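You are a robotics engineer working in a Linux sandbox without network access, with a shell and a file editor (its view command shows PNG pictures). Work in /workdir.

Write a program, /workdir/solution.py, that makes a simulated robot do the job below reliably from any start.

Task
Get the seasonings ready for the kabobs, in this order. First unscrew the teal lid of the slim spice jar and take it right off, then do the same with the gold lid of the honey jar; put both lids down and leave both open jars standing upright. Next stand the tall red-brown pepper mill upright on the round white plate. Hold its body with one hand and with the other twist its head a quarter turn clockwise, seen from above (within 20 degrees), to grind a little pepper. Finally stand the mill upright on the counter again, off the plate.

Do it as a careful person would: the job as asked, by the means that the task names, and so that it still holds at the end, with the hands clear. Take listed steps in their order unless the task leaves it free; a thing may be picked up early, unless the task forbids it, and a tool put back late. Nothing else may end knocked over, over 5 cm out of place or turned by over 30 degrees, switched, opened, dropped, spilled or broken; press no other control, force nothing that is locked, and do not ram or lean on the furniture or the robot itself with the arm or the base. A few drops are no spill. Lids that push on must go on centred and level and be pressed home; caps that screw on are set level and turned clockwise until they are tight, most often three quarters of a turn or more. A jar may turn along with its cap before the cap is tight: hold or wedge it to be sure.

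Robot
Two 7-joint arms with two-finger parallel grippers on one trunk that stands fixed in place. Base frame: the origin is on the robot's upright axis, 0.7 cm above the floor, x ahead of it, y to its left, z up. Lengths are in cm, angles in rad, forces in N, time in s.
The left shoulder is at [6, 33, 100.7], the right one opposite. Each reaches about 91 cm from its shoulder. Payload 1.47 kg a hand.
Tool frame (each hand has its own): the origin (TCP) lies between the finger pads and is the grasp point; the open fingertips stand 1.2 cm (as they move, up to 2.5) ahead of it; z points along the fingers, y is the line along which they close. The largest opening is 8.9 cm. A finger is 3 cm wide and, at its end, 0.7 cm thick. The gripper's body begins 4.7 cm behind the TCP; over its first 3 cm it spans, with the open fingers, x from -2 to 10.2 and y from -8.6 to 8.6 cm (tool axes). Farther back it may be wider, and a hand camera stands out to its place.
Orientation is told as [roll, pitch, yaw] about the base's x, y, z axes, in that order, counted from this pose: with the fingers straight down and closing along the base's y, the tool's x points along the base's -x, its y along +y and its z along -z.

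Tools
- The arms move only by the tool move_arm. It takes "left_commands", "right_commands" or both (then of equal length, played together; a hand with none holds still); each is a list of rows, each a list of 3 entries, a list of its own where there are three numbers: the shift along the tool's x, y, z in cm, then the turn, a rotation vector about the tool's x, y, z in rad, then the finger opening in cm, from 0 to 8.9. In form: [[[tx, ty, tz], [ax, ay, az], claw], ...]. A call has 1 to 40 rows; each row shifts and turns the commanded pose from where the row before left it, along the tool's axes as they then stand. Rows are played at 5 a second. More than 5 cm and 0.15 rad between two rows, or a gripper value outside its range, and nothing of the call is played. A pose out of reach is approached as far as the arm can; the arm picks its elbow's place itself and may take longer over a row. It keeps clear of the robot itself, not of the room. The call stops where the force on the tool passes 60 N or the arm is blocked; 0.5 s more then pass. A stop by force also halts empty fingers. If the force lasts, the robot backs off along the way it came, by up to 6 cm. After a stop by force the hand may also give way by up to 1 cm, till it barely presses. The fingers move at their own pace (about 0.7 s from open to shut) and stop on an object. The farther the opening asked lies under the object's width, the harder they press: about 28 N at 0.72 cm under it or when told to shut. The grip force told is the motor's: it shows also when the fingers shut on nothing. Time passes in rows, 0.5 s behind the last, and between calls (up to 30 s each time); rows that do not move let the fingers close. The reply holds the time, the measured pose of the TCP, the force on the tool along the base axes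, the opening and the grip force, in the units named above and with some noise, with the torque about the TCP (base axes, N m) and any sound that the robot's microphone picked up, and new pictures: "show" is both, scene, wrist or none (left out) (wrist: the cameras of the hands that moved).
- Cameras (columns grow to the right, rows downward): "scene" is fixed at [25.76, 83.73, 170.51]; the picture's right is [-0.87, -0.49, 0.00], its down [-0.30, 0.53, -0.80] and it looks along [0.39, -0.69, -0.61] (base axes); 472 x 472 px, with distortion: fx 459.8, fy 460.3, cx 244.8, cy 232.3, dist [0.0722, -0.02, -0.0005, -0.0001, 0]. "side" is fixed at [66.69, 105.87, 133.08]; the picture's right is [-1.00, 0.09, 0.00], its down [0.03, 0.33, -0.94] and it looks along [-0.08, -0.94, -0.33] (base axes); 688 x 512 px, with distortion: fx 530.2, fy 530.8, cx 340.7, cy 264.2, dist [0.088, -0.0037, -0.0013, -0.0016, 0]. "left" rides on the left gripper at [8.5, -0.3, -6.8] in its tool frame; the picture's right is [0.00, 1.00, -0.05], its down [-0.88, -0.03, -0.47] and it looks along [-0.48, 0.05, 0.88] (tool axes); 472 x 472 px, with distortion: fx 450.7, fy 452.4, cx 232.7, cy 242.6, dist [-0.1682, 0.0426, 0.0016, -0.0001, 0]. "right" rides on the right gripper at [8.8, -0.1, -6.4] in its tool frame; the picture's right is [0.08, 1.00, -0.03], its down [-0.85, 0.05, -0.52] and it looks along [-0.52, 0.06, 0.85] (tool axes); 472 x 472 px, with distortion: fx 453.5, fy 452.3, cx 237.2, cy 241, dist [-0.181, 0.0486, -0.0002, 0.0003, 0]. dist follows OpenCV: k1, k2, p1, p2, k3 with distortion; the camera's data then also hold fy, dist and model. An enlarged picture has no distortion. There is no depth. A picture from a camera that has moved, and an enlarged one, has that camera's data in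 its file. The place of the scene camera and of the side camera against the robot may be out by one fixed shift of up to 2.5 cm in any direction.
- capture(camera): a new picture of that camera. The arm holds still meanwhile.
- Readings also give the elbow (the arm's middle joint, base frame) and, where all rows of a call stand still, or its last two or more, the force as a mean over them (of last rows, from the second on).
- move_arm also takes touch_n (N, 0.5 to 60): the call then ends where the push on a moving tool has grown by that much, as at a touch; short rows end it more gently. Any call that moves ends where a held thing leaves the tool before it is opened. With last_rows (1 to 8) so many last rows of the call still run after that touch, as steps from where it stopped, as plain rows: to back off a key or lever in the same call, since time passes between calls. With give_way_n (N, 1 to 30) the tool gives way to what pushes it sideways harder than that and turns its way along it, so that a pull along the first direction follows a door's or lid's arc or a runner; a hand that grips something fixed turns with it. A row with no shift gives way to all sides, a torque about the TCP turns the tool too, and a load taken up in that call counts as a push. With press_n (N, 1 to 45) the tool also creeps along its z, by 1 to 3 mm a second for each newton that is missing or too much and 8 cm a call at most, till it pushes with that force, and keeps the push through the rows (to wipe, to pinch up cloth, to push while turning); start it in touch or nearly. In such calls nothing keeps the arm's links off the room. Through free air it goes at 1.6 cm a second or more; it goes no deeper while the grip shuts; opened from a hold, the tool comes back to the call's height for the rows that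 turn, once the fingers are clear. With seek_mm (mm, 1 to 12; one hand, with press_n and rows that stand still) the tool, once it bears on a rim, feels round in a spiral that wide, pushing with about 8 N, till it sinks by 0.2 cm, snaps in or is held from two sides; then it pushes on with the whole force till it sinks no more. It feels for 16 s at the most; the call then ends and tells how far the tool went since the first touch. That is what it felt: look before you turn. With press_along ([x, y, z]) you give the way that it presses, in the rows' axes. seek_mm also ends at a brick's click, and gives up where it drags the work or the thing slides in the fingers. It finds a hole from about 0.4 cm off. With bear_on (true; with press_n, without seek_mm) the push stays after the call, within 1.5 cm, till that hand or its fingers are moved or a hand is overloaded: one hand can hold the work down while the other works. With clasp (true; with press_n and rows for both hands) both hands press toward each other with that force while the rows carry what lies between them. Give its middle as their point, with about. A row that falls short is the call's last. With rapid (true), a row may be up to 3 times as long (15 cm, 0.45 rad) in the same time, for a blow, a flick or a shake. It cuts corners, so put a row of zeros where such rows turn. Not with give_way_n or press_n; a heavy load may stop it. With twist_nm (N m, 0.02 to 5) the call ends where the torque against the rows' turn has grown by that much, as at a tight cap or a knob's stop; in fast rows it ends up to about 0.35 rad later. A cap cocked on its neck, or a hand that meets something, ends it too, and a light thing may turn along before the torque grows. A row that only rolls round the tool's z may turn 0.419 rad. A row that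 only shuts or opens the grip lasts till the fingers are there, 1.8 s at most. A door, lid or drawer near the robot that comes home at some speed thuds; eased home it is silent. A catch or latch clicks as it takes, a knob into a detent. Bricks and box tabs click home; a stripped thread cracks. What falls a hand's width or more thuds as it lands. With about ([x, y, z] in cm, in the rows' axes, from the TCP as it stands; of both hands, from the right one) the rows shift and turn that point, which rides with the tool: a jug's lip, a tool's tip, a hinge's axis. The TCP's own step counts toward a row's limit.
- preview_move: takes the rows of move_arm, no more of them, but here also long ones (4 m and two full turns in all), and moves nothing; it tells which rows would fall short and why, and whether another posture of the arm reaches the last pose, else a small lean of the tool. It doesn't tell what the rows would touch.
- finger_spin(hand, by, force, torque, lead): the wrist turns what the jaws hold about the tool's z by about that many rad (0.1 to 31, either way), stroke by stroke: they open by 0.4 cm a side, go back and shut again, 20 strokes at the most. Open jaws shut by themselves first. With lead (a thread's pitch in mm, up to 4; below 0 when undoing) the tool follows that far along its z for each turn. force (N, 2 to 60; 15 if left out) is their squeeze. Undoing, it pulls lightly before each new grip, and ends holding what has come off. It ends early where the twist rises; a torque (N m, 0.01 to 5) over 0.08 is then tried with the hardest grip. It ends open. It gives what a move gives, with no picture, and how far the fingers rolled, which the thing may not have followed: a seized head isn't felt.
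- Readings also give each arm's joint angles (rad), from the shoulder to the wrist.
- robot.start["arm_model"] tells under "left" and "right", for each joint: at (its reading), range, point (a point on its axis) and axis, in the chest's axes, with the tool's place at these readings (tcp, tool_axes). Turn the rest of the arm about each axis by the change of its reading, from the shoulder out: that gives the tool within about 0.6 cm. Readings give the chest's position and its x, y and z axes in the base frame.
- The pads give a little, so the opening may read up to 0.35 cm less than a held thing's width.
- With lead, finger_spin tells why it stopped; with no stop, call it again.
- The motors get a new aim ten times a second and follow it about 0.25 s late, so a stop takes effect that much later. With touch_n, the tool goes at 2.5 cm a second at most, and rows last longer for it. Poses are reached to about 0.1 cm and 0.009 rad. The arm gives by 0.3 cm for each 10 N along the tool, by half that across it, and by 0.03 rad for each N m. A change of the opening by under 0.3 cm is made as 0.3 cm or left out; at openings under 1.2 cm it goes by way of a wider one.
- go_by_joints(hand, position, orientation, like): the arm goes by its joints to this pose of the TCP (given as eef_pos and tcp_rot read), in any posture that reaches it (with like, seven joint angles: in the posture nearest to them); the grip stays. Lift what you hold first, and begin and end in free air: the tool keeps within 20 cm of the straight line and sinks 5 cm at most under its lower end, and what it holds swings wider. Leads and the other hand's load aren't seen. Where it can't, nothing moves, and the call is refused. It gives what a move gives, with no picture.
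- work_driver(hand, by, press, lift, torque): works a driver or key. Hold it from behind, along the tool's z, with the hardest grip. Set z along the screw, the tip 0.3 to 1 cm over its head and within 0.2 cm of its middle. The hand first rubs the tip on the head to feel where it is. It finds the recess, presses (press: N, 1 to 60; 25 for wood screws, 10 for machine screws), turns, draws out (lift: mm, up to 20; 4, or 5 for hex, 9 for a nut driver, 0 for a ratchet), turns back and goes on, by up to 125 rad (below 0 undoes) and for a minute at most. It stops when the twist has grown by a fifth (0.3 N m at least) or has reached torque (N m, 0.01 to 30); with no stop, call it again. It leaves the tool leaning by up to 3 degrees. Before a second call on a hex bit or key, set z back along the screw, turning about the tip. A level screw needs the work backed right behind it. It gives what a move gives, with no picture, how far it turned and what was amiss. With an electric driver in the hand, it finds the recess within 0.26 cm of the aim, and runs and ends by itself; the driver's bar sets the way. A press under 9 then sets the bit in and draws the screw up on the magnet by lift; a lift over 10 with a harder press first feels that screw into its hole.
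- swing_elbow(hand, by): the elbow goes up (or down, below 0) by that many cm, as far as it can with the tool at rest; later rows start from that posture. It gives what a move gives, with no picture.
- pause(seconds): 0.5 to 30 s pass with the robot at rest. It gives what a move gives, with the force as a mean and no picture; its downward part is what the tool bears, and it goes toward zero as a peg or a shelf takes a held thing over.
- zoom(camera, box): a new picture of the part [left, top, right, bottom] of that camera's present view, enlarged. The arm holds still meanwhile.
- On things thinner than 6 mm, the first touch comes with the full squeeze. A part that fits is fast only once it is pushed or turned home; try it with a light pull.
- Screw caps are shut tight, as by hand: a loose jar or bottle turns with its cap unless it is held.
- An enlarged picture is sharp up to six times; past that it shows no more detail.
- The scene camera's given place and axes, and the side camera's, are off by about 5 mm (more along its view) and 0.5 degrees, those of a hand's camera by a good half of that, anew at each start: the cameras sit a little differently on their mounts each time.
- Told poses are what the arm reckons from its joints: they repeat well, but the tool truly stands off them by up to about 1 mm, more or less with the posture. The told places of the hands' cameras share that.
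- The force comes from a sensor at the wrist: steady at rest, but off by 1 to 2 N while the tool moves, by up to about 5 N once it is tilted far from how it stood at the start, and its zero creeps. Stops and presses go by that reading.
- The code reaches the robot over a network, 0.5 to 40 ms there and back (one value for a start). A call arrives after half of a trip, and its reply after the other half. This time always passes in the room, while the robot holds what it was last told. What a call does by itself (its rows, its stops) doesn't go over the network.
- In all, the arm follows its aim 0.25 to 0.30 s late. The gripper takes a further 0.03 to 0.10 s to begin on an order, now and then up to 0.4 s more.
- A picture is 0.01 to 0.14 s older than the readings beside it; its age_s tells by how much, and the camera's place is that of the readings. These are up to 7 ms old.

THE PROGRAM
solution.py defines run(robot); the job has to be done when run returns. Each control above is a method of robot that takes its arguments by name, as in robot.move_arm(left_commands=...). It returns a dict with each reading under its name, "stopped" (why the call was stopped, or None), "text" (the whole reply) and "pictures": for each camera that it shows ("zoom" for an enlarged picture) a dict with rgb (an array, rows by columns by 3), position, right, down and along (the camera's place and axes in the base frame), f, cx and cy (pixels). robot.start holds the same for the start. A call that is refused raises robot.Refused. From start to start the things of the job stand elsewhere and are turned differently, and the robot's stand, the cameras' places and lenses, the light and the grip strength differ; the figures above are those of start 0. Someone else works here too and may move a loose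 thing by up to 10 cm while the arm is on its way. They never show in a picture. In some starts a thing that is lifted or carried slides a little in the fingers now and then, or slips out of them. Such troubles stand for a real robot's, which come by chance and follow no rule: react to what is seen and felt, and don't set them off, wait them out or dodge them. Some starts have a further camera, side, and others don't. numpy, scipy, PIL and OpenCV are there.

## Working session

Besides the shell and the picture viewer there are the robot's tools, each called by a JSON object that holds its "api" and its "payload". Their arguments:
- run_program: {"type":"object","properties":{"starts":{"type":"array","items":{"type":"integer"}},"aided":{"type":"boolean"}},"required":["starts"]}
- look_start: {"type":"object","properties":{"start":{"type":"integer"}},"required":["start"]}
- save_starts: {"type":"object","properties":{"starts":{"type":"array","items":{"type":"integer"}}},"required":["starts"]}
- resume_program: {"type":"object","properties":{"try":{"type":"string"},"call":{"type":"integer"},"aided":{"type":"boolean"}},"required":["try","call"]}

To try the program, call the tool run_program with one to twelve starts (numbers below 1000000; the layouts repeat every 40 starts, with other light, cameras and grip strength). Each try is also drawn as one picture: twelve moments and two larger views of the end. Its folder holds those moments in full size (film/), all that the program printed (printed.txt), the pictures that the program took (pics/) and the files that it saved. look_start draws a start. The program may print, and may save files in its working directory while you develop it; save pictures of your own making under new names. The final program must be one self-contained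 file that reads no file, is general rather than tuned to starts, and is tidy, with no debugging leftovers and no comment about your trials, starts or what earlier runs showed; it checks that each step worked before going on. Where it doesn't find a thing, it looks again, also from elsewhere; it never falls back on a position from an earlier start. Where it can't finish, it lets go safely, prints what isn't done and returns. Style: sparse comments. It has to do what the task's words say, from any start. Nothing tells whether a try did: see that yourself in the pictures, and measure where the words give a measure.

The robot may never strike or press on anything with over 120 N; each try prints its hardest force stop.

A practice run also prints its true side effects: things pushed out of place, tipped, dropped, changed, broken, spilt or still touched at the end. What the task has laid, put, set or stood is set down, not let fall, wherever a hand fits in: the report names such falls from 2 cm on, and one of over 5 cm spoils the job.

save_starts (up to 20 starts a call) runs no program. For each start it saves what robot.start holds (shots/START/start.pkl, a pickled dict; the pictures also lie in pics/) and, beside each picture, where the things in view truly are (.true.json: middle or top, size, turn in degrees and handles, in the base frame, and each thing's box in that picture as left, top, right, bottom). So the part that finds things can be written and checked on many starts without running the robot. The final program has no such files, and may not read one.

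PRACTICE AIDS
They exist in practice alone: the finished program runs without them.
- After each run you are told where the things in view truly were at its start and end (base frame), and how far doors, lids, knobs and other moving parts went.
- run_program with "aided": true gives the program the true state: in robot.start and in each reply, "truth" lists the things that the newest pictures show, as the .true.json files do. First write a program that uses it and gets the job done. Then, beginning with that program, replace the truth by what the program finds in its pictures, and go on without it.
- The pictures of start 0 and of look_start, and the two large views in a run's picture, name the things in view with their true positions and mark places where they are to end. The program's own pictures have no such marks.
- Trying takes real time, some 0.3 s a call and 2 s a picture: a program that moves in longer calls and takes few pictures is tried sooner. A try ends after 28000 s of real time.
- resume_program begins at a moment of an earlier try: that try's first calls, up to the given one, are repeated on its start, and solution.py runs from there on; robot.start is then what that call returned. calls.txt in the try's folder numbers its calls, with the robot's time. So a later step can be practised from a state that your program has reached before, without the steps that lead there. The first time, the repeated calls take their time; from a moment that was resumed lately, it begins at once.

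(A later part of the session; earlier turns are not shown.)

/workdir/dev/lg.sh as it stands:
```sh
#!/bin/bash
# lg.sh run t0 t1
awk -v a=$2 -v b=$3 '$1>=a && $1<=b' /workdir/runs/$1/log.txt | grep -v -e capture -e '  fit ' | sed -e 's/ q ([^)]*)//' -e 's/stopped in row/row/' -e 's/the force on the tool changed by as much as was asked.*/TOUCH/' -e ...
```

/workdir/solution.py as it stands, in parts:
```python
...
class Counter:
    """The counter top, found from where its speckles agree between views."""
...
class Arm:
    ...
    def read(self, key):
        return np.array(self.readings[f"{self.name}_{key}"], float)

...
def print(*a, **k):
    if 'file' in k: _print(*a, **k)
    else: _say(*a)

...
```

```bash
cd /workdir && cat src/c_arm.py
```

```text
# ---------------------------------------------------------------- arms

WIDE_OPEN = 8.9
WRIST_BACK = 24.7
WRIST_OFFSET = 7.6


def fingertip(gap):
    """How far the fingertips stand ahead of the TCP."""
    return float(np.interp(gap, [0, 4, 6, WIDE_OPEN], [2.5, 2.35, 2.05, 1.2]))


def make_pose(xy, z, heading, pitch):
    xy = np.asarray(xy, float)
    return np.stack(np.broadcast_arrays(xy[..., 0], xy[..., 1], z, heading, pitch), -1)


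def change(x=0.0, y=0.0, z=0.0, heading=0.0, pitch=0.0):
    return np.array([x, y, z, heading, pitch])


def tool_axes(poses):
    ahead, pitch = unit(poses[..., 3]), np.radians(poses[..., 4])
    x = at_height(ahead * np.sin(pitch)[..., None], np.cos(pitch))
    z = at_height(ahead * np.cos(pitch)[..., None], -np.sin(pitch))
    return np.stack([x, np.cross(z, x), z], -1)


def wrapped(degrees):
    return (degrees + 180) % 360 - 180


class Arm:
    def __init__(self, robot, readings, name):
        self.robot, self.readings, self.name = robot, readings, name
        model = robot.start["arm_model"][name]
        self.shoulder = np.add(robot.start["chest position"], model["point"][0])
        self.swivel = model["axis"][0][2]
        self.camera = (robot.start["pictures"][name]["position"] - self.read("eef_pos")) @ self.tool
        self.opening = WIDE_OPEN
        self.way_out = []
        self.load = self.partner = None

    def read(self, key):
        return np.array(self.readings[f"{self.name}_{key}"], float)

    @property
    def tool(self):
        return Rotation.from_euler("xyz", self.read("tcp_rot")).as_matrix() @ FINGERS_DOWN

    @property
    def pose(self):
        _, y, z = self.tool.T
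        heading = bearing(np.array([-y[1], y[0]]))
        return np.r_[self.read("eef_pos"), heading, bearing(np.array([z[:2] @ unit(heading), -z[2]]))]

    @property
    def gap(self):
        return float(self.read("finger_gap"))

    @property
    def wound_up(self):
        return abs(self.read("joint angles")[[2, 4, 6]]).max() > 1.5

    def outward(self, xy):
        return bearing(xy[..., :2] - self.shoulder[:2])

    def wrists(self, poses):
        """Where the wrist joint stands, from the shoulder."""
        axes = tool_axes(poses)
        x, z = axes[..., 0], axes[..., 2]
        back = poses[..., :3] - WRIST_BACK * z - self.shoulder
        across = back - (back * z).sum(-1, keepdims=True) * z
        return back - WRIST_OFFSET * np.where(poses[..., 4:] > 45, across / length(across)[..., None], x)

    def slack(self, poses):
        """Reach to spare; below zero a pose is too far, too near or too twisted."""
        wrist = self.wrists(poses)
        twist = np.interp(poses[..., 4], [50, 90], [75, 150]) - abs(wrapped(poses[..., 3] - bearing(wrist)))
        return np.min([63.6 - length(wrist), length(wrist[..., :2]) - 13, length(wrist) - 19, twist / 5], 0)

    def spheres(self, poses, gap):
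        """Spheres (x, y, z, radius) that cover the hand and the forearm at each pose."""
        half, tip = gap / 2, fingertip(gap)
        paired = np.array([[0.7, half + 0.3, tip - 0.8, 0.9], [-0.7, half + 0.3, tip - 0.8, 0.9],
                           [0, half + 0.4, tip - 3, 1.4], [0, half + 1.2, tip - 5, 1.5],
                           [0, 5.6 + 0.2 * gap, -4.4 - 0.27 * gap, 1.3], [0, 3, -7, 2.6], [0, 2.3, -11.5, 3.5]])
        single = [[0, 0, -7, 2.5], [-4, 0, -10.2, 2.4], [*(self.camera + [0.5, 0, -1.6]), 2], [6, 0, -10.7, 1.2],
                  [0, 0, -16.5, 4.6], [-2, 0, -21, 5], [0, 0, -26, 4.2]]
        hand = np.vstack([paired, paired * [1, -1, 1, 1], single])
        axes, wrist = tool_axes(poses), self.wrists(poses)
        to_elbow = [0, 0, 25] - wrist
        to_elbow /= length(to_elbow)[..., None]
        arm = (self.shoulder + wrist)[..., None, :] + np.stack([4 * axes[..., 1], -4 * axes[..., 1], 9 * to_elbow], -2)
        centres = np.concatenate([poses[..., None, :3] + hand[:, :3] @ np.swapaxes(axes, -1, -2), arm], -2)
        radii = np.broadcast_to(np.r_[hand[:, 3], 5.5, 5.5, 6][:, None], centres.shape[:-1] + (1,))
        return np.concatenate([centres, radii], -1)

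    def call(self, control, **arguments):
        try:
            reply = getattr(self.robot, control)(**arguments)
        except self.robot.Refused as refusal:
            raise Setback(f"{control} was refused: {refusal}") from refusal
        self.readings.update(reply)
        return reply

    def play(self, rows, **options):
        """Plays the rows and tells whether they ended at the touch that was asked for."""
        for first in range(0, len(rows), 40):
            stop = self.call("move_arm", **{f"{self.name}_commands": rows[first:first + 40]}, **options)["stopped"]
            if stop and "touch_n" in options and "as much as was asked" in stop:
                return True
            if stop:
                raise Setback(stop)
        return False

    def still(self, count):
        return [[[0, 0, 0], [0, 0, 0], self.opening]] * count

    def rows(self, poses, axes, speed, turn_speed):
        rows, last = [], self.pose
        for goal in poses:
            way = goal - last
            count = int(max(length(way[:3]) / speed, length(way[3:]) / turn_speed) * 5) + 1
            for pose in np.linspace(last, goal, count + 1)[1:]:
                turned = tool_axes(pose)
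                turn = Rotation.from_matrix(axes.T @ turned).as_rotvec()
                rows.append([(way[:3] @ axes / count).tolist(), turn.tolist(), self.opening])
                axes = turned
            last = goal
        return rows

    def move(self, *poses, speed=24, settle=0):
        """Goes through the poses in free air."""
        axes = tool_axes(self.pose)
        roll = Rotation.from_matrix(self.tool.T @ axes).as_rotvec()
        count = int(length(roll) / 0.14 + 0.9)
        levelling = [[[0, 0, 0], (roll / count).tolist(), self.opening] for _ in range(count)]
        self.play(levelling + self.rows(poses, axes if count else self.tool, speed, 38) + self.still(settle))

    def is_at(self, pose, within=0.7):
        miss = self.pose - pose
        return length(miss[:3]) < within and length(wrapped(miss[3:])) < 4 * within

    def expect(self, pose, within=0.7):
        if not self.is_at(pose, within):
            raise Setback(f"the {self.name} hand fell short of its aim")

    def nudge(self, step, speed=5, turn_speed=38, **options):
        """Shifts the commanded pose, whatever presses on the hand."""
        pose = self.pose
        return self.play(self.rows([pose + step], tool_axes(pose), speed, turn_speed), **options)

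    def lower(self, depth, force=3):
        return self.nudge(change(z=-depth), speed=1.2, touch_n=force)

    def jaws(self, opening):
        self.opening = float(min(opening, WIDE_OPEN))
        self.play(self.still(1))
        return self.gap

    def swing_to(self, pose):
        """Goes by the joints, into the posture with the elbow up and the wrist unwound."""
        angles = Rotation.from_matrix(tool_axes(pose) @ FINGERS_DOWN).as_euler("xyz")
        posture = [float(self.swivel * np.radians(self.outward(pose))), -0.3, 0, 1.8, 0, 1.0, 0]
        self.call("go_by_joints", hand=self.name, position=pose[:3].tolist(), orientation=angles.tolist(), like=posture)

    def arc(self, start, goal):
        """Poses on the way between two, with the wrist going round the shoulder."""
        poses = np.linspace(start, goal, 3 + int(abs(self.outward(goal) - self.outward(start)) / 35))
        lever = WRIST_BACK * tool_axes(poses)[:, :2, 2]
        ends = (poses[:, :2] - lever - self.shoulder[:2])[[0, -1]]
        radius, heading = (np.linspace(*f(ends), len(poses)) for f in (length, bearing))
        poses[:, :2] = self.shoulder[:2] + radius[:, None] * unit(heading) + lever
        return poses[1:]

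    def photograph(self):
        picture = self.call("capture", camera=self.name)["pictures"][self.name]
        return View(picture, self.name, self.read("eef_pos"), self.tool, self.gap)
```

```bash
cd /workdir && cat src/d_plan.py
```

```text
# ---------------------------------------------------------------- planning

STROKE = 76
QUARTER_TURN = 90
CARRY_LIFT = 1.3
PASSING_LIFT = 4.3
LID_LIFT = 2.5
CLUTTER_HEIGHT = 6
IN_PLACE = 3.5
MOVE_COST = 12
SKEWS = (0, -15, 15, -30, 30, -45, 45)


@dataclass(frozen=True)
class Grip:
    """How the fingers take a thing: TCP height over its foot, pitch, width there, TCP short of its axis."""
    height: float
    pitch: float
    width: float
    short: float = 0.0
    cost: float = 0.0

    @property
    def opening(self):
        return min(self.width + 3.6, WIDE_OPEN)

    def pose(self, xy, foot, heading):
        return make_pose(xy - self.short * unit(heading), foot + self.height, heading, self.pitch)


@dataclass(eq=False)
class Thing:
    name: str
    radius: float
    height: float
    shape: Shape
    carry_grips: tuple = ()
    hold_grip: Grip = None
    lid: object = None
    may_turn: float = 360.0
    turned: float = 0.0
    xy: np.ndarray = None
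    home: np.ndarray = None
    floor: float = 0.0

    @property
    def mark(self):
        """The shape by which it is found, and that shape's height over the counter."""
        return (self.lid.shape, self.floor + LID_SEAT) if self.lid else (self.shape, self.floor)

    @property
    def flat(self):
        return self.height < 2.5

    def gap(self, other, xy):
        """The room between this thing and the other one, if that stood at xy."""
        return length(xy - self.xy) - self.radius - other.radius

    def stray(self, xy):
        """How far xy is from where the thing stood before the robot first moved it."""
        return length(xy - (self.xy if self.home is None else self.home))


@dataclass
class Plan:
    """A step: its cost, the spheres that it sweeps and what the job needs to carry it out."""
    cost: float = np.inf
    step: str = ""
    details: tuple = ()
    sweep: tuple = ()


def cheapest(plans):
    return min(plans, key=lambda plan: plan.cost, default=Plan())


def tightness(clearance, least, roomy, weight):
    return np.where(clearance < least, np.inf, weight * ramp(clearance, roomy, least) ** 2)


def way_in(pose):
    """The poses by which the fingers come in along their axis: a first look, a last look, the grip."""
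    back = -tool_axes(pose)[..., 2]
    way = np.stack([pose] * 3, -2)
    way[..., 0, :3] += 15 * back
    way[..., 0, 2] = np.maximum(way[..., 0, 2], pose[..., 2] + 11)
    way[..., 1, :3] += 7 * back
    return way


def way_down(pose, heading):
    """The poses by which the fingers come from above, leaning along the heading while they are high."""
    way = pose[..., None, :] + [change(z=8, pitch=-15), change(z=2.6), change()]
    way[..., 0, 3] = heading
    return way


@contextmanager
def supposing(thing, xy):
    actual, thing.xy = thing.xy, xy
    yield
    thing.xy = actual


def gather(*spheres):
    return np.vstack([np.reshape(group, (-1, 4)) for group in spheres])


class Planner:
    """Chooses hands, headings and places from which each step has room."""

    def __init__(self, counter, arms, things):
        self.counter, self.arms, self.things = counter, arms, things
        *self.jars, self.mill, self.plate = things[:4]
        spots = counter.place(*np.mgrid[4:40:2, -110:110:2].reshape(2, -1, 1))
        reach = np.min([length(spots - arm.shoulder[:2]) for arm in arms], 0)
        usable = (counter.room_at(spots) > 0) & (reach < 88) & (spots[:, 0] > 0)
        self.spots, self.reach = spots[usable], reach[usable]
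        self.doubts, self.tidied = defaultdict(float), set()

    def besides(self, *skipped):
        return [thing for thing in self.things if thing not in skipped]

    def movable(self, *skipped):
        return [thing for thing in self.besides(self.plate, *skipped) if thing.carry_grips]

    def displaced(self, *skipped):
        """The things that have to go back to where they stood."""
        return [thing for thing in self.besides(*skipped)
                if thing in (self.plate, *self.jars) and thing.stray(thing.xy) > IN_PLACE]

    def grip_pose(self, arm, grip, skew, xy, floor=0.0):
        return grip.pose(xy, self.counter.z + floor, arm.outward(xy) + skew)

    def carry_poses(self, thing, arm, grip, skew, xy):
        """The hand turns with the arm's swing, as far as the thing may be turned."""
        swing = arm.outward(xy) - arm.outward(thing.xy) + thing.turned
        return self.grip_pose(arm, grip, skew - swing + swing.clip(-thing.may_turn, thing.may_turn), xy, thing.floor)

    def clearance(self, spheres, thing, xy=None):
        xy = thing.xy if xy is None else xy
        beside = np.hypot(spheres[..., 0] - xy[..., :1], spheres[..., 1] - xy[..., 1:]) - thing.radius
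        above = spheres[..., 2] - self.counter.z - thing.floor - thing.height
        return (np.hypot(beside.clip(0), above.clip(0)) - spheres[..., 3]).min(-1)

    def pose_cost(self, arm, poses, gap, things):
        cost = tightness(arm.slack(poses), 0, 3, 4)
        able = np.isfinite(cost)
        spheres = arm.spheres(poses[able], gap)
        height, radii = spheres[..., 2] - self.counter.z, spheres[..., 3]
        over_top = np.hypot((-self.counter.depth(spheres) - 1.5).clip(0), height.clip(0)) - radii
        by_clutter = np.hypot(self.counter.room_at(spheres), (height - CLUTTER_HEIGHT).clip(0)) - radii
        cost[able] += tightness(over_top.min(-1), 0.3, 0.6, 1) + 3 * (ramp(by_clutter, 1, -2) ** 2).sum(-1)
        for thing in things:
            cost[able] += tightness(self.clearance(spheres, thing), 0.6, 3.5, 6)
        return cost

    def way_cost(self, arm, way, gap, things):
        poses = np.concatenate([way, (way[..., 1:, :] + way[..., :-1, :]) / 2], -2)
        cost = np.full(way.shape[:-2], np.inf)
        able = arm.slack(way).min(-1) > 0
        cost[able] = self.pose_cost(arm, poses[able], gap, things).max(-1)
        return cost

    def body_cost(self, thing, xy, things):
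        cost = 4 * ramp(self.counter.depth(xy), 7.5, 3) + 10 * ramp(self.counter.room_at(xy) - thing.radius, 3, -1) ** 2
        for other in things:
            squeeze = tightness(other.gap(thing, xy), min(1.2, other.gap(thing, thing.xy) - 0.1), 4, 6)
            cost = cost + (squeeze.clip(0, 14) if other.flat else squeeze)
        return cost

    def standing_cost(self, thing, xy, things, keep_free):
        cost = tightness(self.counter.depth(xy), 5.9, 10, 3)
        cost += tightness(self.counter.room_at(xy) - thing.radius, 2, 5, 4)
        for other in things:
            cost += tightness(other.gap(thing, xy), 2.2, 10, 4)
        for other in self.displaced(thing):
            cost += 1.5 * MOVE_COST * ramp(other.stray(xy) - other.radius - thing.radius, 4, 1)
        return cost + self.hindrance(thing, xy, keep_free)

    def hindrance(self, thing, xy, keep_free):
        return 2.5 * MOVE_COST * ramp(self.clearance(keep_free, thing, xy), 4, 1)

    def body_sweep(self, thing, path):
        return np.column_stack([at_height(path, self.counter.z + 1), np.full(len(path), thing.radius)])

    def carry(self, thing, goals, goal_cost, ignored=()):
        """The best way to take a thing low over the counter, round the others, to one of the goals."""
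        over_plate = thing.floor > 0 or thing is self.mill and len(goals) == 1
        things = self.besides(thing, *ignored, *[self.plate] * over_plate)
        goals, goal_cost = goals[np.isfinite(goal_cost)], goal_cost[np.isfinite(goal_cost)]
        if not len(goals):
            return Plan()
        nodes = np.vstack([thing.xy, self.spots, goals])
        a, b = cKDTree(nodes).query_pairs(3.2, output_type="ndarray").T
        body_cost = self.body_cost(thing, nodes, things)
        best = Plan()
        for grip, skew, arm in product(thing.carry_grips, SKEWS, self.arms):
            poses = self.carry_poses(thing, arm, grip, skew, nodes)
            fixed = MOVE_COST + grip.cost + 0.04 * abs(skew) + self.doubts[thing, arm, grip, skew]
            fixed += self.way_cost(arm, way_in(poses[:1]), grip.opening, things)[0]
            if fixed + goal_cost.min() >= best.cost:
                continue
            toll = 0.12 + 0.08 * (body_cost + self.pose_cost(arm, poses + change(z=CARRY_LIFT), grip.width, things))
            weights = (length(nodes[a] - nodes[b]) + 0.01) * (toll[a] + toll[b]) / 2
            ok = np.isfinite(weights)
            graph = csr_matrix((weights[ok], (a[ok], b[ok])), (len(nodes),) * 2)
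            travel, previous = dijkstra(graph, directed=False, indices=0, return_predecessors=True)
            leaving = self.way_cost(arm, way_in(poses[-len(goals):]), grip.opening, things)
            total = fixed + travel[-len(goals):] + leaving + goal_cost
            if total.min() < best.cost:
                route = [len(nodes) - len(goals) + total.argmin()]
                while route[0]:
                    route.insert(0, previous[route[0]])
                path = nodes[route]
                path[1:-1] = (path[:-2] + path[1:-1] + path[2:]) / 3
                sweep = gather(arm.spheres(poses[route], grip.width), self.body_sweep(thing, path),
                               arm.spheres(way_in(poses[[0, route[-1]]]), grip.opening))
                best = Plan(total.min(), "carry", (thing, arm, grip, skew, path), sweep)
        return best

    def home_spots(self, thing, things):
        goals = np.vstack([thing.home, self.spots[thing.stray(self.spots) < IN_PLACE - 0.8]])
        cost = 2 * thing.stray(goals) + tightness(self.counter.room_at(goals) - thing.radius, 0, 1.5, 3)
        for other in things:
            cost += tightness(other.gap(thing, goals), 0.6, 2, 3)
        return goals, cost

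    def put_aside(self, thing, keep_free, ignored=()):
        things = self.besides(thing, *ignored)
        goals, cost = self.spots, self.standing_cost(thing, self.spots, things, keep_free)
        cost += MOVE_COST * (thing in self.jars) + 0.2 * (self.reach - 68).clip(0)
        if thing in self.displaced():
            homes, home_cost = self.home_spots(thing, things)
            goals, cost = np.vstack([goals, homes]), np.r_[cost, home_cost + self.hindrance(thing, homes, keep_free)]
            cost -= MOVE_COST
        cost[self.clearance(keep_free, thing, goals) < 2.5] = np.inf
        return self.carry(thing, goals, cost, ignored)

    def put_back(self, thing, ignored=()):
        if thing is self.plate:
            return self.slide(thing.home[None], np.zeros(1), ignored)
        return self.carry(thing, *self.home_spots(thing, self.besides(thing, *ignored)), ignored)

    def lid_way(self, arm, jar, xy, holder_heading):
        """Down to the lid and through one stroke, with the hand's camera turned away from the holder."""
        z = self.counter.z + LID_SEAT + 0.1 + fingertip(2 * jar.lid.radius)
        first, last = holder_heading - STROKE / 2, holder_heading + STROKE / 2
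        way = way_down(make_pose(xy, z, first, 90), np.clip(arm.outward(xy), first, last))
        return np.concatenate([way, way[..., -1:, :] + [change(heading=STROKE / 2), change(heading=STROKE)]], -2)

    def lid_route(self, arm, start, other_hand, jar, things, keep_free):
        """The poses that take a lid from over its jar to just over a free place."""
        width, distance = 2 * jar.lid.radius, length(self.spots - start[:2])
        cost = self.standing_cost(jar.lid, self.spots, things, keep_free)
        cost += 0.2 * distance + tightness(distance - jar.radius - jar.lid.radius, 2.5, 6, 3)
        order = np.argsort(cost)[:150]
        spots, cost, distance = self.spots[order], cost[order], distance[order]
        aside = (spots - start[:2]) * (1 - 0.8 * (1 - 10 / distance.clip(1)).clip(0))[:, None]
        plans = []
        for heading in start[3] + np.arange(-120, 31, 30):
            turned = np.clip(heading, start[3] - STROKE, start[3])
            route = np.stack(np.broadcast_arrays(
                make_pose(start[:2], start[2], turned, 90), make_pose(start[:2] + aside, start[2] - 1, turned, 90),
                make_pose(spots, self.counter.z + fingertip(width) + 1.8, heading, 90)), 1)
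            route[:, 1:, 4] -= np.clip(3 * (1.5 - arm.slack(route[:, 1:])), 0, [25, 12])
            poses = np.concatenate([np.linspace(route[:, k], route[:, k + 1], 5, axis=1)[:, 1:] for k in (0, 1)], 1)
            total = cost + self.pose_cost(arm, poses, width + 1.5, things).max(1)
            total += 0.01 * abs(heading - start[3]) + 0.2 * (90 - route[:, 2, 4])
            for k in np.argsort(total):
                if total[k] >= cheapest(plans).cost:
                    break
                spheres = arm.spheres(poses[k], width + 1.5)
                apart = length(spheres[1:, :, None, :3] - other_hand[:, :3]) - spheres[1:, :, 3:] - other_hand[:, 3]
                least = min(apart.min(), self.clearance(spheres[3:], jar, start[:2]).min())
                plans.append(Plan(total[k] + tightness(least, 0.7, 2.5, 5), "", route[k], gather(spheres)))
        return cheapest(plans)

    def opening(self, jar, keep_free, ignored=()):
        """Opens the jar where it stands, or first takes it to where both hands get at it."""
        things, grip = self.besides(jar, *ignored), jar.hold_grip
        spots = np.vstack([jar.xy, self.spots])
        lid_room = self.standing_cost(jar.lid, self.spots, things, keep_free).clip(0, MOVE_COST)
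        near = cKDTree(self.spots)
        choices, costs = list(product(self.arms, SKEWS)), []
        for holder, skew in choices:
            turner, hold = holder.partner, self.grip_pose(holder, grip, skew, spots)
            cost = self.way_cost(holder, way_in(hold), grip.opening, things)
            cost += self.way_cost(turner, self.lid_way(turner, jar, spots, hold[:, 3]), WIDE_OPEN, things)
            beside = spots[:, None] + 11 * unit(hold[:, 3:4] + np.arange(-90, 91, 30))
            cost += 0.5 * lid_room[near.query(beside)[1]].min(1)
            costs.append(cost + 0.04 * abs(skew) + self.doubts[jar, holder, grip, skew])
        work, picks = np.min(costs, 0), np.argmin(costs, 0)

        def unscrewing(k):
            holder, skew = choices[picks[k]]
            turner, hold = holder.partner, self.grip_pose(holder, grip, skew, spots[k])
            way = self.lid_way(turner, jar, spots[k], hold[3])
            lid = self.lid_route(turner, way[-1] + change(z=LID_LIFT), holder.spheres(hold, grip.width),
                                 jar, things, keep_free)
            sweep = gather(holder.spheres(way_in(hold), grip.opening), turner.spheres(way, WIDE_OPEN), lid.sweep)
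            return Plan(0.5 * max(lid.cost - MOVE_COST, 0), "unscrew", (jar, holder, grip, skew), sweep)

        best = unscrewing(0)
        best.cost += work[0] + self.hindrance(jar, spots[:1], keep_free)[0] * (jar.home is None)
        goal_cost = work[1:] + self.standing_cost(jar, self.spots, things, keep_free)
        goal_cost += 0.5 * MOVE_COST * (jar.stray(self.spots) > IN_PLACE - 0.8)
        for _ in range(4):
            moved = self.carry(jar, self.spots, goal_cost, ignored)
            if moved.cost >= best.cost:
                break
            goal = moved.details[-1][-1]
            there = unscrewing(length(spots - goal).argmin())
            moved.cost, moved.sweep = moved.cost + there.cost, gather(moved.sweep, there.sweep)
            best = cheapest([best, moved])
            if there.cost < 2:
                break
            goal_cost[length(self.spots - goal) < 4.5] += there.cost
        return best

    def head_way(self, arm, xy, pitch, skew):
        """Down to the mill's head and through the quarter turn, clockwise from above."""
        heading = arm.outward(xy) + skew
        start = make_pose(xy, self.counter.z + PLATE_FLOOR + HEAD_HEIGHT + 0.6, heading + QUARTER_TURN / 2, pitch)
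        way = way_down(start, heading)
        return np.concatenate([way, way[..., -1:, :] - np.outer([0.5, 1], change(heading=QUARTER_TURN))], -2)

    def grinding_cost(self, xy, things):
        """For each place of the mill: the cost of grinding there, and the hands' best choices."""
        grip, costs, picks = self.mill.hold_grip, [], []
        turns = list(product((90, 75, 62), (0, -25, 25)))
        for holder in self.arms:
            turner = holder.partner
            hold = np.array([self.way_cost(holder, way_in(self.grip_pose(holder, grip, skew, xy, PLATE_FLOOR)),
                                           grip.opening, things)
                             + 0.04 * abs(skew) + self.doubts[self.mill, holder, grip, skew] for skew in SKEWS])
            turn = np.array([self.way_cost(turner, self.head_way(turner, xy, pitch, skew), WIDE_OPEN, things)
                             + 0.04 * (90 - pitch + abs(skew)) for pitch, skew in turns])
            stretch = tightness(87.5 - length(xy - holder.shoulder[:2]), 0, 5, 8)
            costs.append(hold.min(0) + turn.min(0) + stretch)
            picks.append([(holder, grip, SKEWS[h], turns[t]) for h, t in zip(hold.argmin(0), turn.argmin(0))])
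        return np.min(costs, 0), [picks[arm][k] for k, arm in enumerate(np.argmin(costs, 0))]

    def slide(self, goals, goal_cost, ignored=()):
        """The best straight drag of the plate, under two fingertips, to one of the goals."""
        plate, things = self.plate, self.besides(self.plate, *ignored)
        paths = np.linspace(np.broadcast_to(plate.xy, goals.shape), goals, 9, axis=1)
        room = self.counter.room_at(paths)
        cost = goal_cost + MOVE_COST + 0.25 * length(goals - plate.xy)
        cost = cost + 3 * (np.minimum(room[:, [0, -1]].min(1), plate.radius + 1) - room.min(1)).clip(0)
        for thing in things:
            gaps = thing.gap(plate, paths)
            cost = cost + tightness(gaps[:, 1:].min(1), min(0.8, gaps[0, 0] - 0.1), 3.5, 6)
        plans = []
        for arm, grip, skew in product(self.arms, plate.carry_grips, SKEWS[:5]):
            poses = grip.pose(paths, self.counter.z, arm.outward(paths[:, 4:5]) + skew)
            total = cost + self.way_cost(arm, poses[:, ::4], grip.width, things) + 0.04 * abs(skew) + grip.cost
            total += self.way_cost(arm, way_in(poses[:, [0, -1]]), grip.width, things).max(1)
            k = total.argmin()
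            choice = plate, arm, grip, skew
            sweep = gather(self.body_sweep(plate, paths[k]), arm.spheres(poses[k], grip.width))
            plans.append(Plan(total[k] + self.doubts[choice], "slide", (*choice, goals[k]), sweep))
        return cheapest(plans)

    def grinding(self, ignored=()):
        """Grinds where the plate lies, or first slides the plate to where both hands get at it."""
        plate, mill = self.plate, self.mill
        fits = (self.counter.depth(self.spots) > plate.radius - 0.5) & \
            (self.counter.room_at(self.spots) > plate.radius + 1.5)
        spots = np.vstack([plate.xy, self.spots[fits]]) if mill.floor == 0 else mill.xy[None]
        costs, picks = self.grinding_cost(spots, self.besides(mill, plate, *ignored))

        def sweep(k):
            holder, grip, skew, _ = picks[k]
            hold = self.grip_pose(holder, grip, skew, spots[k], PLATE_FLOOR)
            return gather(holder.spheres(way_in(hold), grip.opening), self.body_sweep(plate, spots[k:k + 1]))

        here = Plan(costs[0], "grind", (mill, *picks[0]), sweep(0))
        if mill.floor > 0:
            return here
        slid = self.slide(spots, costs + MOVE_COST / 2, ignored)
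        if here.cost <= slid.cost:
            return here
        slid.sweep = gather(slid.sweep, sweep(length(spots - slid.details[-1]).argmin()))
        return slid

    def grinding_room(self):
        plan = self.grinding(self.movable())
        return plan.sweep if np.isfinite(plan.cost) else self.body_sweep(self.plate, self.plate.xy[None])

    def onto_plate(self, ignored=()):
        return self.carry(self.mill, self.plate.xy[None], np.zeros(1), ignored)

    def cost_ahead(self, keep_free):
        """What the next part of the job costs with nothing set aside."""
        for jar in self.jars:
            if jar.lid:
                return self.opening(jar, keep_free).cost
        plan = self.grinding()
        with supposing(self.plate, plan.details[-1] if plan.step == "slide" else self.plate.xy):
            return plan.cost + self.onto_plate().cost

    def tidying(self, keep_free):
        """Puts an open jar back at once, if it is no more in the way there than where it stands."""
        all_open = not any(jar.lid for jar in self.jars)
        for jar in self.displaced(self.plate, *self.tidied):
            if all_open or not jar.lid and self.clearance(keep_free, jar, jar.home) > 2.5:
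                plan = self.put_back(jar)
                with supposing(jar, jar.home):
                    then = self.cost_ahead(keep_free) if np.isfinite(plan.cost) else np.inf
                if then < self.cost_ahead(keep_free) + MOVE_COST / 2:
                    return plan
        return None

    def with_room(self, make_plan, subject, keep_free):
        """The plan itself or, where other things are in its way, one that sets one of them aside."""
        loose = self.movable(subject)
        direct, ideal = make_plan(()), make_plan(loose)
        if direct.cost <= ideal.cost + 1.5 * MOVE_COST:
            return direct
        options = [direct]
        for thing in loose:
            for plan, extra in ((make_plan([thing]), 0), (ideal, 2 * MOVE_COST)):
                worthwhile = plan.cost + extra + MOVE_COST < cheapest(options).cost
                if worthwhile and self.clearance(plan.sweep, thing) < 2.5:
                    aside = self.put_aside(thing, gather(plan.sweep, keep_free))
                    aside.cost += plan.cost + extra
                    options.append(aside)
        return cheapest(options)
```

```bash
cd /workdir && cat src/e_job.py
```

```text
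# ---------------------------------------------------------------- the job

class Moved(Setback):
    """A thing is no longer where it was."""


def make_jar(name, profile, colour, lid_radius, lid_height):
    radius, tip = profile[1][1], fingertip(2 * lid_radius)
    lid = Thing(f"lid of the {name}", lid_radius, lid_height,
                Shape(colour, [(0, lid_radius), (lid_height - 0.05, lid_radius)]),
                (Grip(tip + 0.7, 80, 2 * lid_radius, 0.3), Grip(tip + 1.0, 62, 2 * lid_radius, 0.3, 2)))
    grips = Grip(4.6, 25, 2 * radius, 0.5), Grip(6.6, 50, 2 * radius, 0.6, 3), Grip(6.8, 68, 2 * radius, 0.35, 4)
    return Thing(name, radius, LID_SEAT + lid_height, Shape(None, profile), grips,
                 Grip(5.2, 12, 2 * radius, 0.5), lid, may_turn=12)


class Job:
    def __init__(self, robot):
        readings = dict(robot.start)
        self.arms = left, right = Arm(robot, readings, "left"), Arm(robot, readings, "right")
        left.partner, right.partner = right, left
        self.counter = Counter()
        self.jars = [make_jar("spice jar", SPICE_PROFILE, "teal", 1.95, 1.8),
                     make_jar("honey jar", HONEY_PROFILE, "gold", 2.95, 1.4)]
        self.mill = Thing("pepper mill", 2.9, 24.3, Shape("red", MILL_PROFILE),
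                          (Grip(11.5, 14, 3.9, 0.3), Grip(16.3, 25, 4.4, 0.3, 1),
                           Grip(HEAD_HEIGHT + 0.3, 50, 5.6, 0.2, 9), Grip(HEAD_HEIGHT + 0.4, 68, 5.6, 0.1, 9)),
                          Grip(7, 14, 4.6, 0.4))
        self.plate = Thing("plate", 9.6, 2.0, Shape("white", [(1.9, 9.6)], 0.05),
                           (Grip(3.3, 60, 5.0, -2.3), Grip(3.3, 48, 5.0, -0.8, 2)))
        self.bowl = Thing("bowl", 12.6, 11.5, Shape(None, [(11.4, 12.6)], 0.03))
        self.things = [*self.jars, self.mill, self.plate]
        self.planner = self.returning = None
        self.seen = set()
        self.lost = []
        self.ground = 0.0
        self.close_looks = {"left": 0, "right": 0}

    # Getting about

    def hover(self, arm, pose):
        """The pose above this one at which the whole arm passes over the tallest thing."""
        spheres = arm.spheres(pose, WIDE_OPEN)
        rise = self.counter.z + self.mill.height + 3.5 - (spheres[:, 2] - spheres[:, 3]).min()
        pose = pose + change(z=max(rise, 0))
        while length(arm.wrists(pose)) > 63:
            pose = pose - change(*unit(bearing(arm.wrists(pose))))
        return pose

    def rise(self, arm):
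        """Takes the hand out by the way it came, and up."""
        for _ in range(6):
            arm.way_out = [pose for pose in arm.way_out if pose[2] > arm.pose[2] + 0.3]
            top = self.hover(arm, [arm.pose, *arm.way_out][-1])
            if not arm.way_out and top[2] < arm.pose[2] + 1.5:
                return
            arm.move(*arm.way_out, top, speed=20)
        raise Setback(f"the {arm.name} hand does not come up")

    def travel(self, arm, goal, opening=WIDE_OPEN, settle=0):
        self.rise(arm)
        arm.opening = opening
        arm.move(*arm.arc(arm.pose, self.hover(arm, goal)), goal, settle=settle)

    def approach(self, arm, goal, opening):
        if arm.wound_up:
            self.park(arm)
        self.travel(arm, goal, opening, settle=2)
        arm.expect(goal, within=2)

    def rest_pose(self, arm):
        heading = 30 * np.sign(arm.shoulder[1])
        return make_pose(arm.shoulder[:2] + 43 * unit(heading), self.counter.z + 36, heading, 52)

    def park(self, arm):
        rest = self.rest_pose(arm)
        if length(arm.pose - rest) > 3:
            self.travel(arm, rest)
        if arm.wound_up:
            arm.swing_to(rest)

    def back_off(self, arm):
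        """Sets down what the hand carries, lets go and takes the hand away."""
        try:
            if arm.load and arm.gap > 1:
                self.touch_down(arm)
        except Setback as trouble:
            print(f"While setting down: {trouble}")
        try:
            if arm.load:
                self.release(arm)
            elif arm.opening == 0 and arm.gap > 1:
                arm.jaws(arm.gap + 2.5)
            self.park(arm)
        except Setback as trouble:
            print(f"While backing off: {trouble}")

    def let_go(self):
        for arm in sorted(self.arms, key=lambda arm: -arm.pose[2]):
            self.back_off(arm)

    # Looking

    def nearest_arm(self, xy):
        return min(self.arms, key=lambda arm: length(xy - arm.shoulder[:2]))

    def overlook(self, xy, arm, short=0):
        """A picture of this place from high up, with the camera this far short of it or farther."""
        distance, heading = length(xy - arm.shoulder[:2]), arm.outward(xy)
        reach = np.clip(distance - short, 36, 65)
        pose = make_pose(arm.shoulder[:2] + reach * unit(heading), self.counter.z + 47, heading,
                         bearing(np.array([distance - reach, 47])) - 31)
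        pose[:3] -= tool_axes(pose) @ arm.camera
        other = arm.partner
        if len(other.way_out) or (other.pose[1] - pose[1]) * np.sign(other.shoulder[1]) < 30:
            self.park(other)
        self.travel(arm, pose, settle=2)
        view = arm.photograph()
        view.remount(self.counter.mounts[arm.name])
        return view

    def survey(self, offset):
        counter, looked = self.counter, []

        def look_at(points):
            for xy in sorted(points, key=lambda xy: (xy[1] > 0, abs(xy[1]))):
                arm = self.nearest_arm(xy)
                in_range = length(xy - arm.shoulder[:2]) < 88 and abs(xy[1]) < 80 and xy[0] > 12
                if in_range and all(length(xy - earlier) > 9 for earlier in looked):
                    counter.register(self.overlook(xy, arm), keep=True)
                    looked.append(xy)
            counter.adjust()
            counter.trace()

        look_at(np.array([[64, 24], [64, 8], [64, -8], [64, -24], [64, -40]]) - offset)
        look_at([counter.place(13 + 12 * (k % 2) - offset, 12 * k + offset) for k in range(-7, 8)])
        views = counter.views[-len(looked):]
        for view in views:
            view.counter_rgb = counter.colour(view.hand)
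        for thing in (*self.things, self.bowl):
            if thing.xy is None:
                self.locate(thing, views)

    def locate(self, thing, views, within=np.inf):
        shape, height = thing.mark
        feet, expected = at_height(self.counter.places(), self.counter.z + height), None
        if thing.xy is not None:
            expected = at_height(thing.xy, self.counter.z + height)
            feet = feet[length(feet - expected) < within]
        found = shape.find(views, feet, expected)
        if found:
            thing.xy = found[0][:2]
            if thing is self.plate:
                thing.radius = found[1] * shape.radii[0]
        return bool(found)

    def look_for(self, thing):
        """Finds a thing from above. In a new place it has to show twice, from different sides."""
        busy = [arm for arm in self.arms if len(arm.way_out) and length(thing.xy - arm.shoulder[:2]) < 88]
        along, sighted = unit(bearing(self.counter.inward) + 90), False
        for shift, short in ((0, 10), (0, 26), (9, 0), (-9, 0), (0, 40), (22, 15), (-22, 15), (0, 0)):
            before, xy = thing.xy, thing.xy + (0.5 if sighted else 1) * shift * along
            view = self.overlook(xy, busy.pop() if busy else self.nearest_arm(xy), short)
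            view.counter_rgb = self.counter.colour(view.hand)
            for other in self.things:
                if other is not thing and other not in self.seen:
                    self.notice(other, view)
            if self.locate(thing, [view], 16 + abs(shift)):
                if length(thing.xy - before) < 1.5:
                    self.seen.add(thing)
                    return
                sighted = True
        if thing.lid or thing in (self.mill, self.plate):
            raise Setback(f"the {thing.name} was not found")
        self.things.remove(thing)
        self.lost.append(thing)

    def notice(self, thing, view):
        """Counts a thing as seen if the view happens to show it well, in its place."""
        shape, height = thing.mark
        foot = at_height(thing.xy, self.counter.z + height)
        if view.shows(view.project(foot + shape.rings[:, ::5])).mean() > 0.7:
            score, found, _ = shape.fit([view], foot)
            if score > 0.4 and length(found - foot) < 0.7:
                self.seen.add(thing)

    def sees(self, arm, thing, trust=0.6):
        """Whether the hand, from where it is, sees the thing in its place."""
        view, before = arm.photograph(), thing.xy
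        view.remount(self.counter.mounts[arm.name])
        if self.close_looks[arm.name] < 4:
            self.close_looks[arm.name] += 1
            self.counter.register(view, keep=False)
            self.counter.adjust()
            view.remount(self.counter.mounts[arm.name])
        view.counter_rgb = self.counter.colour(arm.name)
        found, shift = self.locate(thing, [view], 13), thing.xy - before
        in_place = found and length(shift) < 1.5
        thing.xy = before + in_place * shift * max(trust, ramp(length(shift), 0.5, 0.9))
        return in_place

    def confirm(self, arm, thing, trust=0.6):
        if not self.sees(arm, thing, trust):
            raise Moved(f"the {thing.name} is not where it was")

    # Handling

    def shut_on(self, arm, width, name):
        gap = arm.jaws(0)
        if abs(gap - width) > 0.65:
            raise Setback(f"the fingers closed to {gap:.1f} cm, which is not the {name}")

    def take(self, thing, arm, grip, skew):
        def way():
            return way_in(self.planner.grip_pose(arm, grip, skew, thing.xy, thing.floor))

        self.park(arm.partner)
        self.approach(arm, way()[0], grip.opening)
        self.confirm(arm, thing)
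        arm.way_out = way()[:1]
        arm.move(way()[1], speed=15, settle=2)
        arm.expect(way()[1])
        self.confirm(arm, thing, trust=0.1)
        arm.way_out = way()[1::-1]
        arm.move(*way()[1:], speed=9)
        arm.expect(way()[2])
        self.shut_on(arm, grip.width, thing.name)

    def touch_down(self, arm):
        if not arm.lower(arm.pose[2] - self.counter.z - 1.5):
            raise Setback(f"nothing was felt under the {arm.load.name}")

    def release(self, arm):
        pose, gap = arm.pose, arm.gap
        arm.way_out = way_in(pose)[1::-1] if pose[4] < 75 else [pose + change(z=3)]
        arm.load.xy, arm.load = pose[:2], None
        if gap > 1:
            arm.jaws(gap + (3 if pose[4] < 75 else 1.5))

    def retrace(self, arm, poses):
        arm.move(*poses[length(poses[:, :2] - arm.pose[:2]).argmin()::-1], speed=12)

    def haul(self, arm, poses):
        """Lifts the load, takes it through the poses and lowers it until it touches."""
        arm.move(poses[0], speed=5)
        arm.move(*poses[1:], speed=14.5)
        if arm.gap < 1:
            raise Setback(f"the {arm.load.name} slipped out of the fingers")
        if not arm.is_at(poses[-1]):
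            self.retrace(arm, poses)
            raise Setback(f"the {arm.load.name} did not get to its place")
        self.touch_down(arm)

    def carry(self, thing, arm, grip, skew, path):
        self.take(thing, arm, grip, skew)
        path, heading = np.vstack([thing.xy, path[1:]]), arm.pose[3]
        poses = self.planner.carry_poses(thing, arm, grip, skew, path)
        crossing = np.any([other.gap(thing, path) < 2.5 for other in self.planner.besides(thing) if other.flat], 0)
        lift = PASSING_LIFT if crossing.any() else CARRY_LIFT
        # A touch before passing over something tells how low the load hangs by then.
        stop = crossing.argmax() - 1
        legs = [poses[:stop + 1], poses[stop:]] if stop > 4 else [poses]
        arm.load, thing.home = thing, path[0] if thing.home is None else thing.home
        for leg in legs:
            ground = arm.pose[2] - thing.floor
            leg[:, 2] = ground + lift
            self.haul(arm, leg)
        if length(path[-1] - self.plate.xy) < 3 and abs(arm.pose[2] - ground - PLATE_FLOOR) > 0.45:
            self.retrace(arm, poses)
            raise Moved(f"the {thing.name} did not come down on the plate's floor")
        thing.turned += arm.pose[3] - heading
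        self.release(arm)
        thing.xy = path[-1]
        if not thing.lid:
            self.planner.tidied.add(thing)

    def slide(self, plate, arm, grip, skew, goal):
        def press():
            return grip.pose(plate.xy, self.counter.z, heading)

        heading = arm.outward((plate.xy + goal) / 2) + skew
        self.park(arm.partner)
        self.approach(arm, press() + change(z=9), grip.width)
        self.confirm(arm, plate)
        arm.move(press() + change(z=1.5), speed=12)
        if not arm.lower(3) or abs(arm.pose[2] - press()[2]) > 0.8:
            raise Moved("the plate's floor was not felt")
        pose, start = arm.pose, plate.xy
        self.confirm(arm, plate)
        plate.home = start if plate.home is None else plate.home
        drag = arm.rows([pose + change(*(goal - start))], tool_axes(pose), 5, 38)
        try:
            arm.play(arm.still(4) + drag, press_n=15, press_along=(-tool_axes(pose)[2]).tolist())
        finally:
            plate.xy = start + (arm.pose - pose)[:2]
        arm.opening += 0.6
        arm.nudge(change(z=3), speed=10)
        arm.way_out = [arm.pose]
        if length(plate.xy - goal) > 2:
            raise Setback("the plate did not get to its place")

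    def centre_on_load(self, arm, rest):
        """Gives way along the closing line, so that the two hands do not pull against each other."""
        across = arm.tool[:2, 1]
        push = (arm.read("wrist_force") - rest)[:2] @ across
        return change(*(across * np.clip(0.04 * push, -0.4, 0.4))) if abs(push) > 2 else change()

    def twist_off(self, arm, lid):
        """Turns the lid anticlockwise, stroke by stroke, until a light pull lifts it away."""
        width = 2 * lid.radius
        for _ in range(16):
            rest = arm.read("wrist_force")
            self.shut_on(arm, width, lid.name)
            arm.nudge(self.centre_on_load(arm, rest) + change(z=0.05, heading=STROKE))
            seat, back = arm.pose[2], 0.7
            arm.nudge(change(z=back), speed=2)
            if arm.read("wrist_force")[2] > rest[2] - 2.2:
                if not arm.nudge(change(z=LID_LIFT - back), speed=2.5, touch_n=6):
                    break
                back = arm.pose[2] - seat
            arm.nudge(change(z=-back))
            arm.jaws(width + 1.4)
            arm.play([[[0, 0, 0], [0, 0, np.radians(STROKE) / 4], arm.opening]] * 4)
        if abs(arm.gap - width) > 0.65:
            raise Setback(f"the {lid.name} has not come off")

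    def lay_down(self, arm, route):
        arm.move(*route, speed=14)
        if arm.gap < 1:
            raise Setback(f"the {arm.load.name} slipped out of the fingers")
        for _ in range(3):
            if arm.pose[2] > route[-1][2] - 1:
                self.touch_down(arm)
        self.release(arm)
        arm.way_out.append(route[1])

    def unscrew(self, jar, holder, grip, skew):
        planner, lid, turner = self.planner, jar.lid, holder.partner
        self.take(jar, holder, grip, skew)
        self.confirm(holder, jar, trust=0.8)
        way = planner.lid_way(turner, jar, jar.xy, holder.pose[3])
        self.approach(turner, way[0], 2 * lid.radius + 1.8)
        turner.way_out = way[1::-1]
        turner.move(way[1], speed=12)
        turner.expect(way[1])
        if turner.nudge(way[2] - turner.pose, speed=2.5, touch_n=6):
            raise Setback(f"the fingers met something over the {jar.name}")
        self.twist_off(turner, lid)
        route = planner.lid_route(turner, turner.pose, holder.spheres(holder.pose, grip.width), jar,
                                  planner.besides(jar), planner.grinding_room()).details
        if not len(route):
            turner.lower(LID_LIFT + 1)
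            raise Setback(f"there is no room for the {lid.name}")
        turner.load = lid
        try:
            self.lay_down(turner, route)
        except Setback as trouble:
            print(f"Setback: {trouble}")
            self.back_off(turner)
            if length(lid.xy - jar.xy) < 7 and self.sees(holder, jar):
                raise Setback(f"the {lid.name} is on the jar again") from trouble
        jar.lid = None
        self.things.append(lid)
        self.park(turner)
        holder.jaws(grip.opening)

    def grind(self, mill, holder, grip, skew, turn):
        turner = holder.partner
        self.take(mill, holder, grip, skew)
        way = self.planner.head_way(turner, mill.xy, *turn)
        self.approach(turner, way[0], HEAD_WIDTH + 2)
        turner.way_out = way[1::-1]
        turner.move(*way[1:3], speed=8)
        turner.expect(way[2])
        rest = turner.read("wrist_force")
        self.shut_on(turner, HEAD_WIDTH, "mill's head")
        start = turner.pose[3] - holder.pose[3]
        try:
            turner.nudge(self.centre_on_load(turner, rest) - change(heading=QUARTER_TURN - self.ground), turn_speed=30)
        finally:
            self.ground += start - (turner.pose[3] - holder.pose[3])
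            turner.way_out = way_down(turner.pose, way[0][3])[1::-1]
        turner.jaws(HEAD_WIDTH + 2)
        self.park(turner)
        holder.jaws(grip.opening)

    # The order of work

    def note_floors(self):
        for thing in self.planner.movable():
            thing.floor = PLATE_FLOOR if length(thing.xy - self.plate.xy) < self.plate.radius else 0.0

    def next_plan(self):
        """The plan for the first thing that is still to do, if there is one."""
        self.note_floors()
        planner, mill, plate = self.planner, self.mill, self.plate
        if self.ground < QUARTER_TURN - 8:
            room = planner.grinding_room()
            for lid in planner.movable(mill, *self.jars):
                if lid.floor:
                    return planner.put_aside(lid, room)
            plan = None if mill.floor else planner.tidying(room)
            if plan:
                return plan
            for jar in self.jars:
                if jar.lid:
                    return planner.with_room(partial(planner.opening, jar, room), jar, room)
            plan = planner.with_room(planner.grinding, mill if mill.floor else None, room[:0])
            if plan.step == "grind" and np.isfinite(plan.cost) and length(mill.xy - plate.xy) > 2.2:
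                return planner.with_room(planner.onto_plate, mill, plan.sweep)
            return plan
        room = planner.body_sweep(plate, np.linspace(plate.xy, plate.xy if plate.home is None else plate.home, 9))
        if plate.gap(mill, mill.xy) < 0.5:
            return planner.with_room(partial(planner.put_aside, mill, room), mill, room)
        plans = {thing: planner.with_room(partial(planner.put_back, thing), thing, room)
                 for thing in planner.displaced()}
        if np.isinf(plans.get(self.returning, Plan()).cost):
            self.returning = min(plans, key=lambda thing: plans[thing].cost, default=None)
        return plans.get(self.returning)

    def checked_plan(self):
        """The next plan, once all things near it have been seen in their places; at the end, all things."""
        while True:
            plan, places = self.next_plan(), {thing: thing.xy for thing in self.things}
            for thing in places:
                near = plan is None or np.isinf(plan.cost) or self.planner.clearance(plan.sweep, thing) < 12
                if near and thing not in self.seen:
                    self.look_for(thing)
            if all(length(thing.xy - xy) < 0.8 and thing in self.things for thing, xy in places.items()):
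                return plan

    def begin(self):
        for arm in sorted(self.arms, key=lambda arm: -arm.pose[1] * arm.shoulder[1]):
            rest = self.rest_pose(arm) + change(z=3)
            arm.nudge(change(z=max(rest[2] - arm.pose[2], 0)), speed=15)
            arm.swing_to(rest)
        for offset in (0, 6, -6):
            self.survey(offset)
            missing = [thing.name for thing in self.things if thing.xy is None]
            if not missing:
                break
        else:
            raise Setback(f"the {missing[0]} was not found")
        self.counter.chart(self.things)
        if self.bowl.xy is not None:
            self.things.append(self.bowl)
        self.planner = Planner(self.counter, self.arms, self.things)

    def work(self):
        self.begin()
        doubts, setbacks, handled = self.planner.doubts, 0, None
        for _ in range(45):
            plan = Plan()
            try:
                self.seen = {self.bowl}
                self.note_floors()
                if handled in self.things:
                    self.look_for(handled)
                plan = self.checked_plan()
                if plan is None:
                    return
                if np.isinf(plan.cost):
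                    break
                handled, lid = plan.details[0], plan.details[0].lid
                getattr(self, plan.step)(*plan.details)
                handled = lid if plan.step == "unscrew" else handled
            except Setback as trouble:
                print(f"Setback: {trouble}")
                setbacks += 1
                doubts[plan.details[:4]] += 1.5 if isinstance(trouble, Moved) else 4
                self.let_go()
                if setbacks > 12:
                    break
        raise Setback("no way was found to go on")

    def undone(self):
        left = [f"the {jar.name} is not open" for jar in self.jars if jar.lid]
        left += [f"the {thing.name} was not seen standing on the counter" for thing in self.lost]
        if self.ground < QUARTER_TURN - 8:
            left.append("the pepper is not ground")
        if self.mill.floor:
            left.append("the mill is still on the plate")
        if self.planner:
            left += [f"the {thing.name} is not back in its place" for thing in self.planner.displaced()]
        return left


def run(robot):
    job = Job(robot)
    try:
        job.work()
    except Setback as trouble:
        print(f"Cannot go on: {trouble}")
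    job.let_go()
    undone = job.undone()
    print("Not done: " + "; ".join(undone) if undone else "Done.")
```

```bash
cd /workdir && dev/lg.sh 022_start129 178 203 220; du -sh runs; df -h . | tail -1
```

```text
 178.4 #106 r 8  (52.56 -45.29 119.93 -14.93 68.00) gap 7.13 F (-0.6 0.4 -0.1) T (-0.06 -0.09 -0.02)  
 180.3 #107 r 7  (46.95 -43.23 126.66 -15.02 47.09) gap 8.87 F (-0.2 0.0 0.2) T (0.00 0.00 0.00)  
 180.3    locate spice jar True (58.49 -46.91) ERR (-0.01 -0.01) z 90.60
 180.3 ## plan unscrew c4 honey jar left h5.2 p12 30 (41.8 -42.2)  cpu 1
 183.4 #109 r 7  (32.82 -52.20 126.99 -36.19 52.41) gap 8.87 F (-0.6 0.2 0.2) T (0.00 -0.06 0.01)  
 183.4    locate pepper mill True (39.19 -57.60) ERR (-0.11 0.00) z 90.60
 185.8 #111 r 5  (43.21 -54.61 126.57 -30.06 52.18) gap 8.87 F (-0.3 0.3 0.0) T (-0.05 -0.04 -0.02)  
 192.8 #112 l 31  (29.39 -33.70 111.78 -34.70 11.96) gap 8.87 F (-1.3 -1.1 0.4) T (0.05 0.00 0.26)  left hand out of reach, approached as far as the arm can: row 28 (row 28: the arm would meet the other arm; short by 1.0
 192.8 ## Setback: the left hand fell short of its aim
 194.2 #113 l 4  (29.31 -33.65 126.20 -34.70 12.19) gap 8.87 F (-1.7 -1.4 0.1) T (0.04 -0.05 0.31)  
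 199.9 #114 l 25  (42.96 54.58 126.22 30.11 52.07) gap 8.87 F (-0.2 -0.1 0.1) T (-0.01 -0.01 0.00)  
 201.9 #115 r 7  (37.05 -40.49 127.25 -14.55 57.40) gap 8.87 F (-0.3 0.2 -0.1) T (-0.03 -0.05 -0.02)  
 201.9    locate honey jar True (41.79 -42.21) ERR (-0.21 -0.11) z 90.60
 201.9 ## plan unscrew c4 honey jar left h5.2 p12 15 (41.8 -42.2)  cpu 1
2.8G	runs
/dev/vda        252G  4.4G   77G   6% /
```

```bash
cd /workdir && cat dev/build.sh && dev/build.sh final && awk 'length>120 {print FILENAME": "FNR": "length}' solution.py; python -m pyflakes solution.py 2>&1 | head; python - <<'E'
import ast,re,collections
s=open('solution.py').read()
t=ast.parse(s)
names=collections.Counter(re.findall(r'[A-Za-z_]\w*',s))
for n in ast.walk(t):
    if isinstance(n,(ast.FunctionDef,ast.ClassDef)) and names[n.name]<2: print('unused def',n.name)
    if isinstance(n,ast.Name) and isinstance(n.ctx,ast.Store) and names[n.id]<2: print('unused name',n.id,n.lineno)
    if isinstance(n,ast.Attribute) and isinstance(n.ctx,ast.Store) and names[n.attr]<2: print('unused attr',n.attr,n.lineno)
    if isinstance(n,ast.alias) and names[(n.asname or n.name).split('.')[-1]]<2: print('unused import',n.name)
for f in ast.walk(t):
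    if isinstance(f,ast.FunctionDef):
        st={n.id for n in ast.walk(f) if isinstance(n,ast.Name) and isinstance(n.ctx,ast.Store)}|{a.arg for a in f.args.args}
        ld={n.id for n in ast.walk(f) if isinstance(n,ast.Name) and isinstance(n.ctx,ast.Load)}
        if st-ld-{'_','self'}: print(f.name, st-ld)
E
grep -n '#' solution.py; wc solution.py
```

```text
#!/bin/bash
cd /workdir
if [ "$1" = "final" ]; then cat src/[a-e]_*.py > solution.py; else cat src/[a-e]_*.py dev/log.py $@ > solution.py; fi
python -m py_compile solution.py && wc -l solution.py
1508 solution.py
python3.13: No module named pyflakes
unused def run
74:# ---------------------------------------------------------------- seeing
364:                # A straight edge agrees in one direction only, speckles in all.
401:# ---------------------------------------------------------------- arms
582:# ---------------------------------------------------------------- planning
1013:# ---------------------------------------------------------------- the job
1051:    # Getting about
1114:    # Looking
1218:    # Handling
1272:        # A touch before passing over something tells how low the load hangs by then.
1399:    # The order of work
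 1508  8000 71894 solution.py
```

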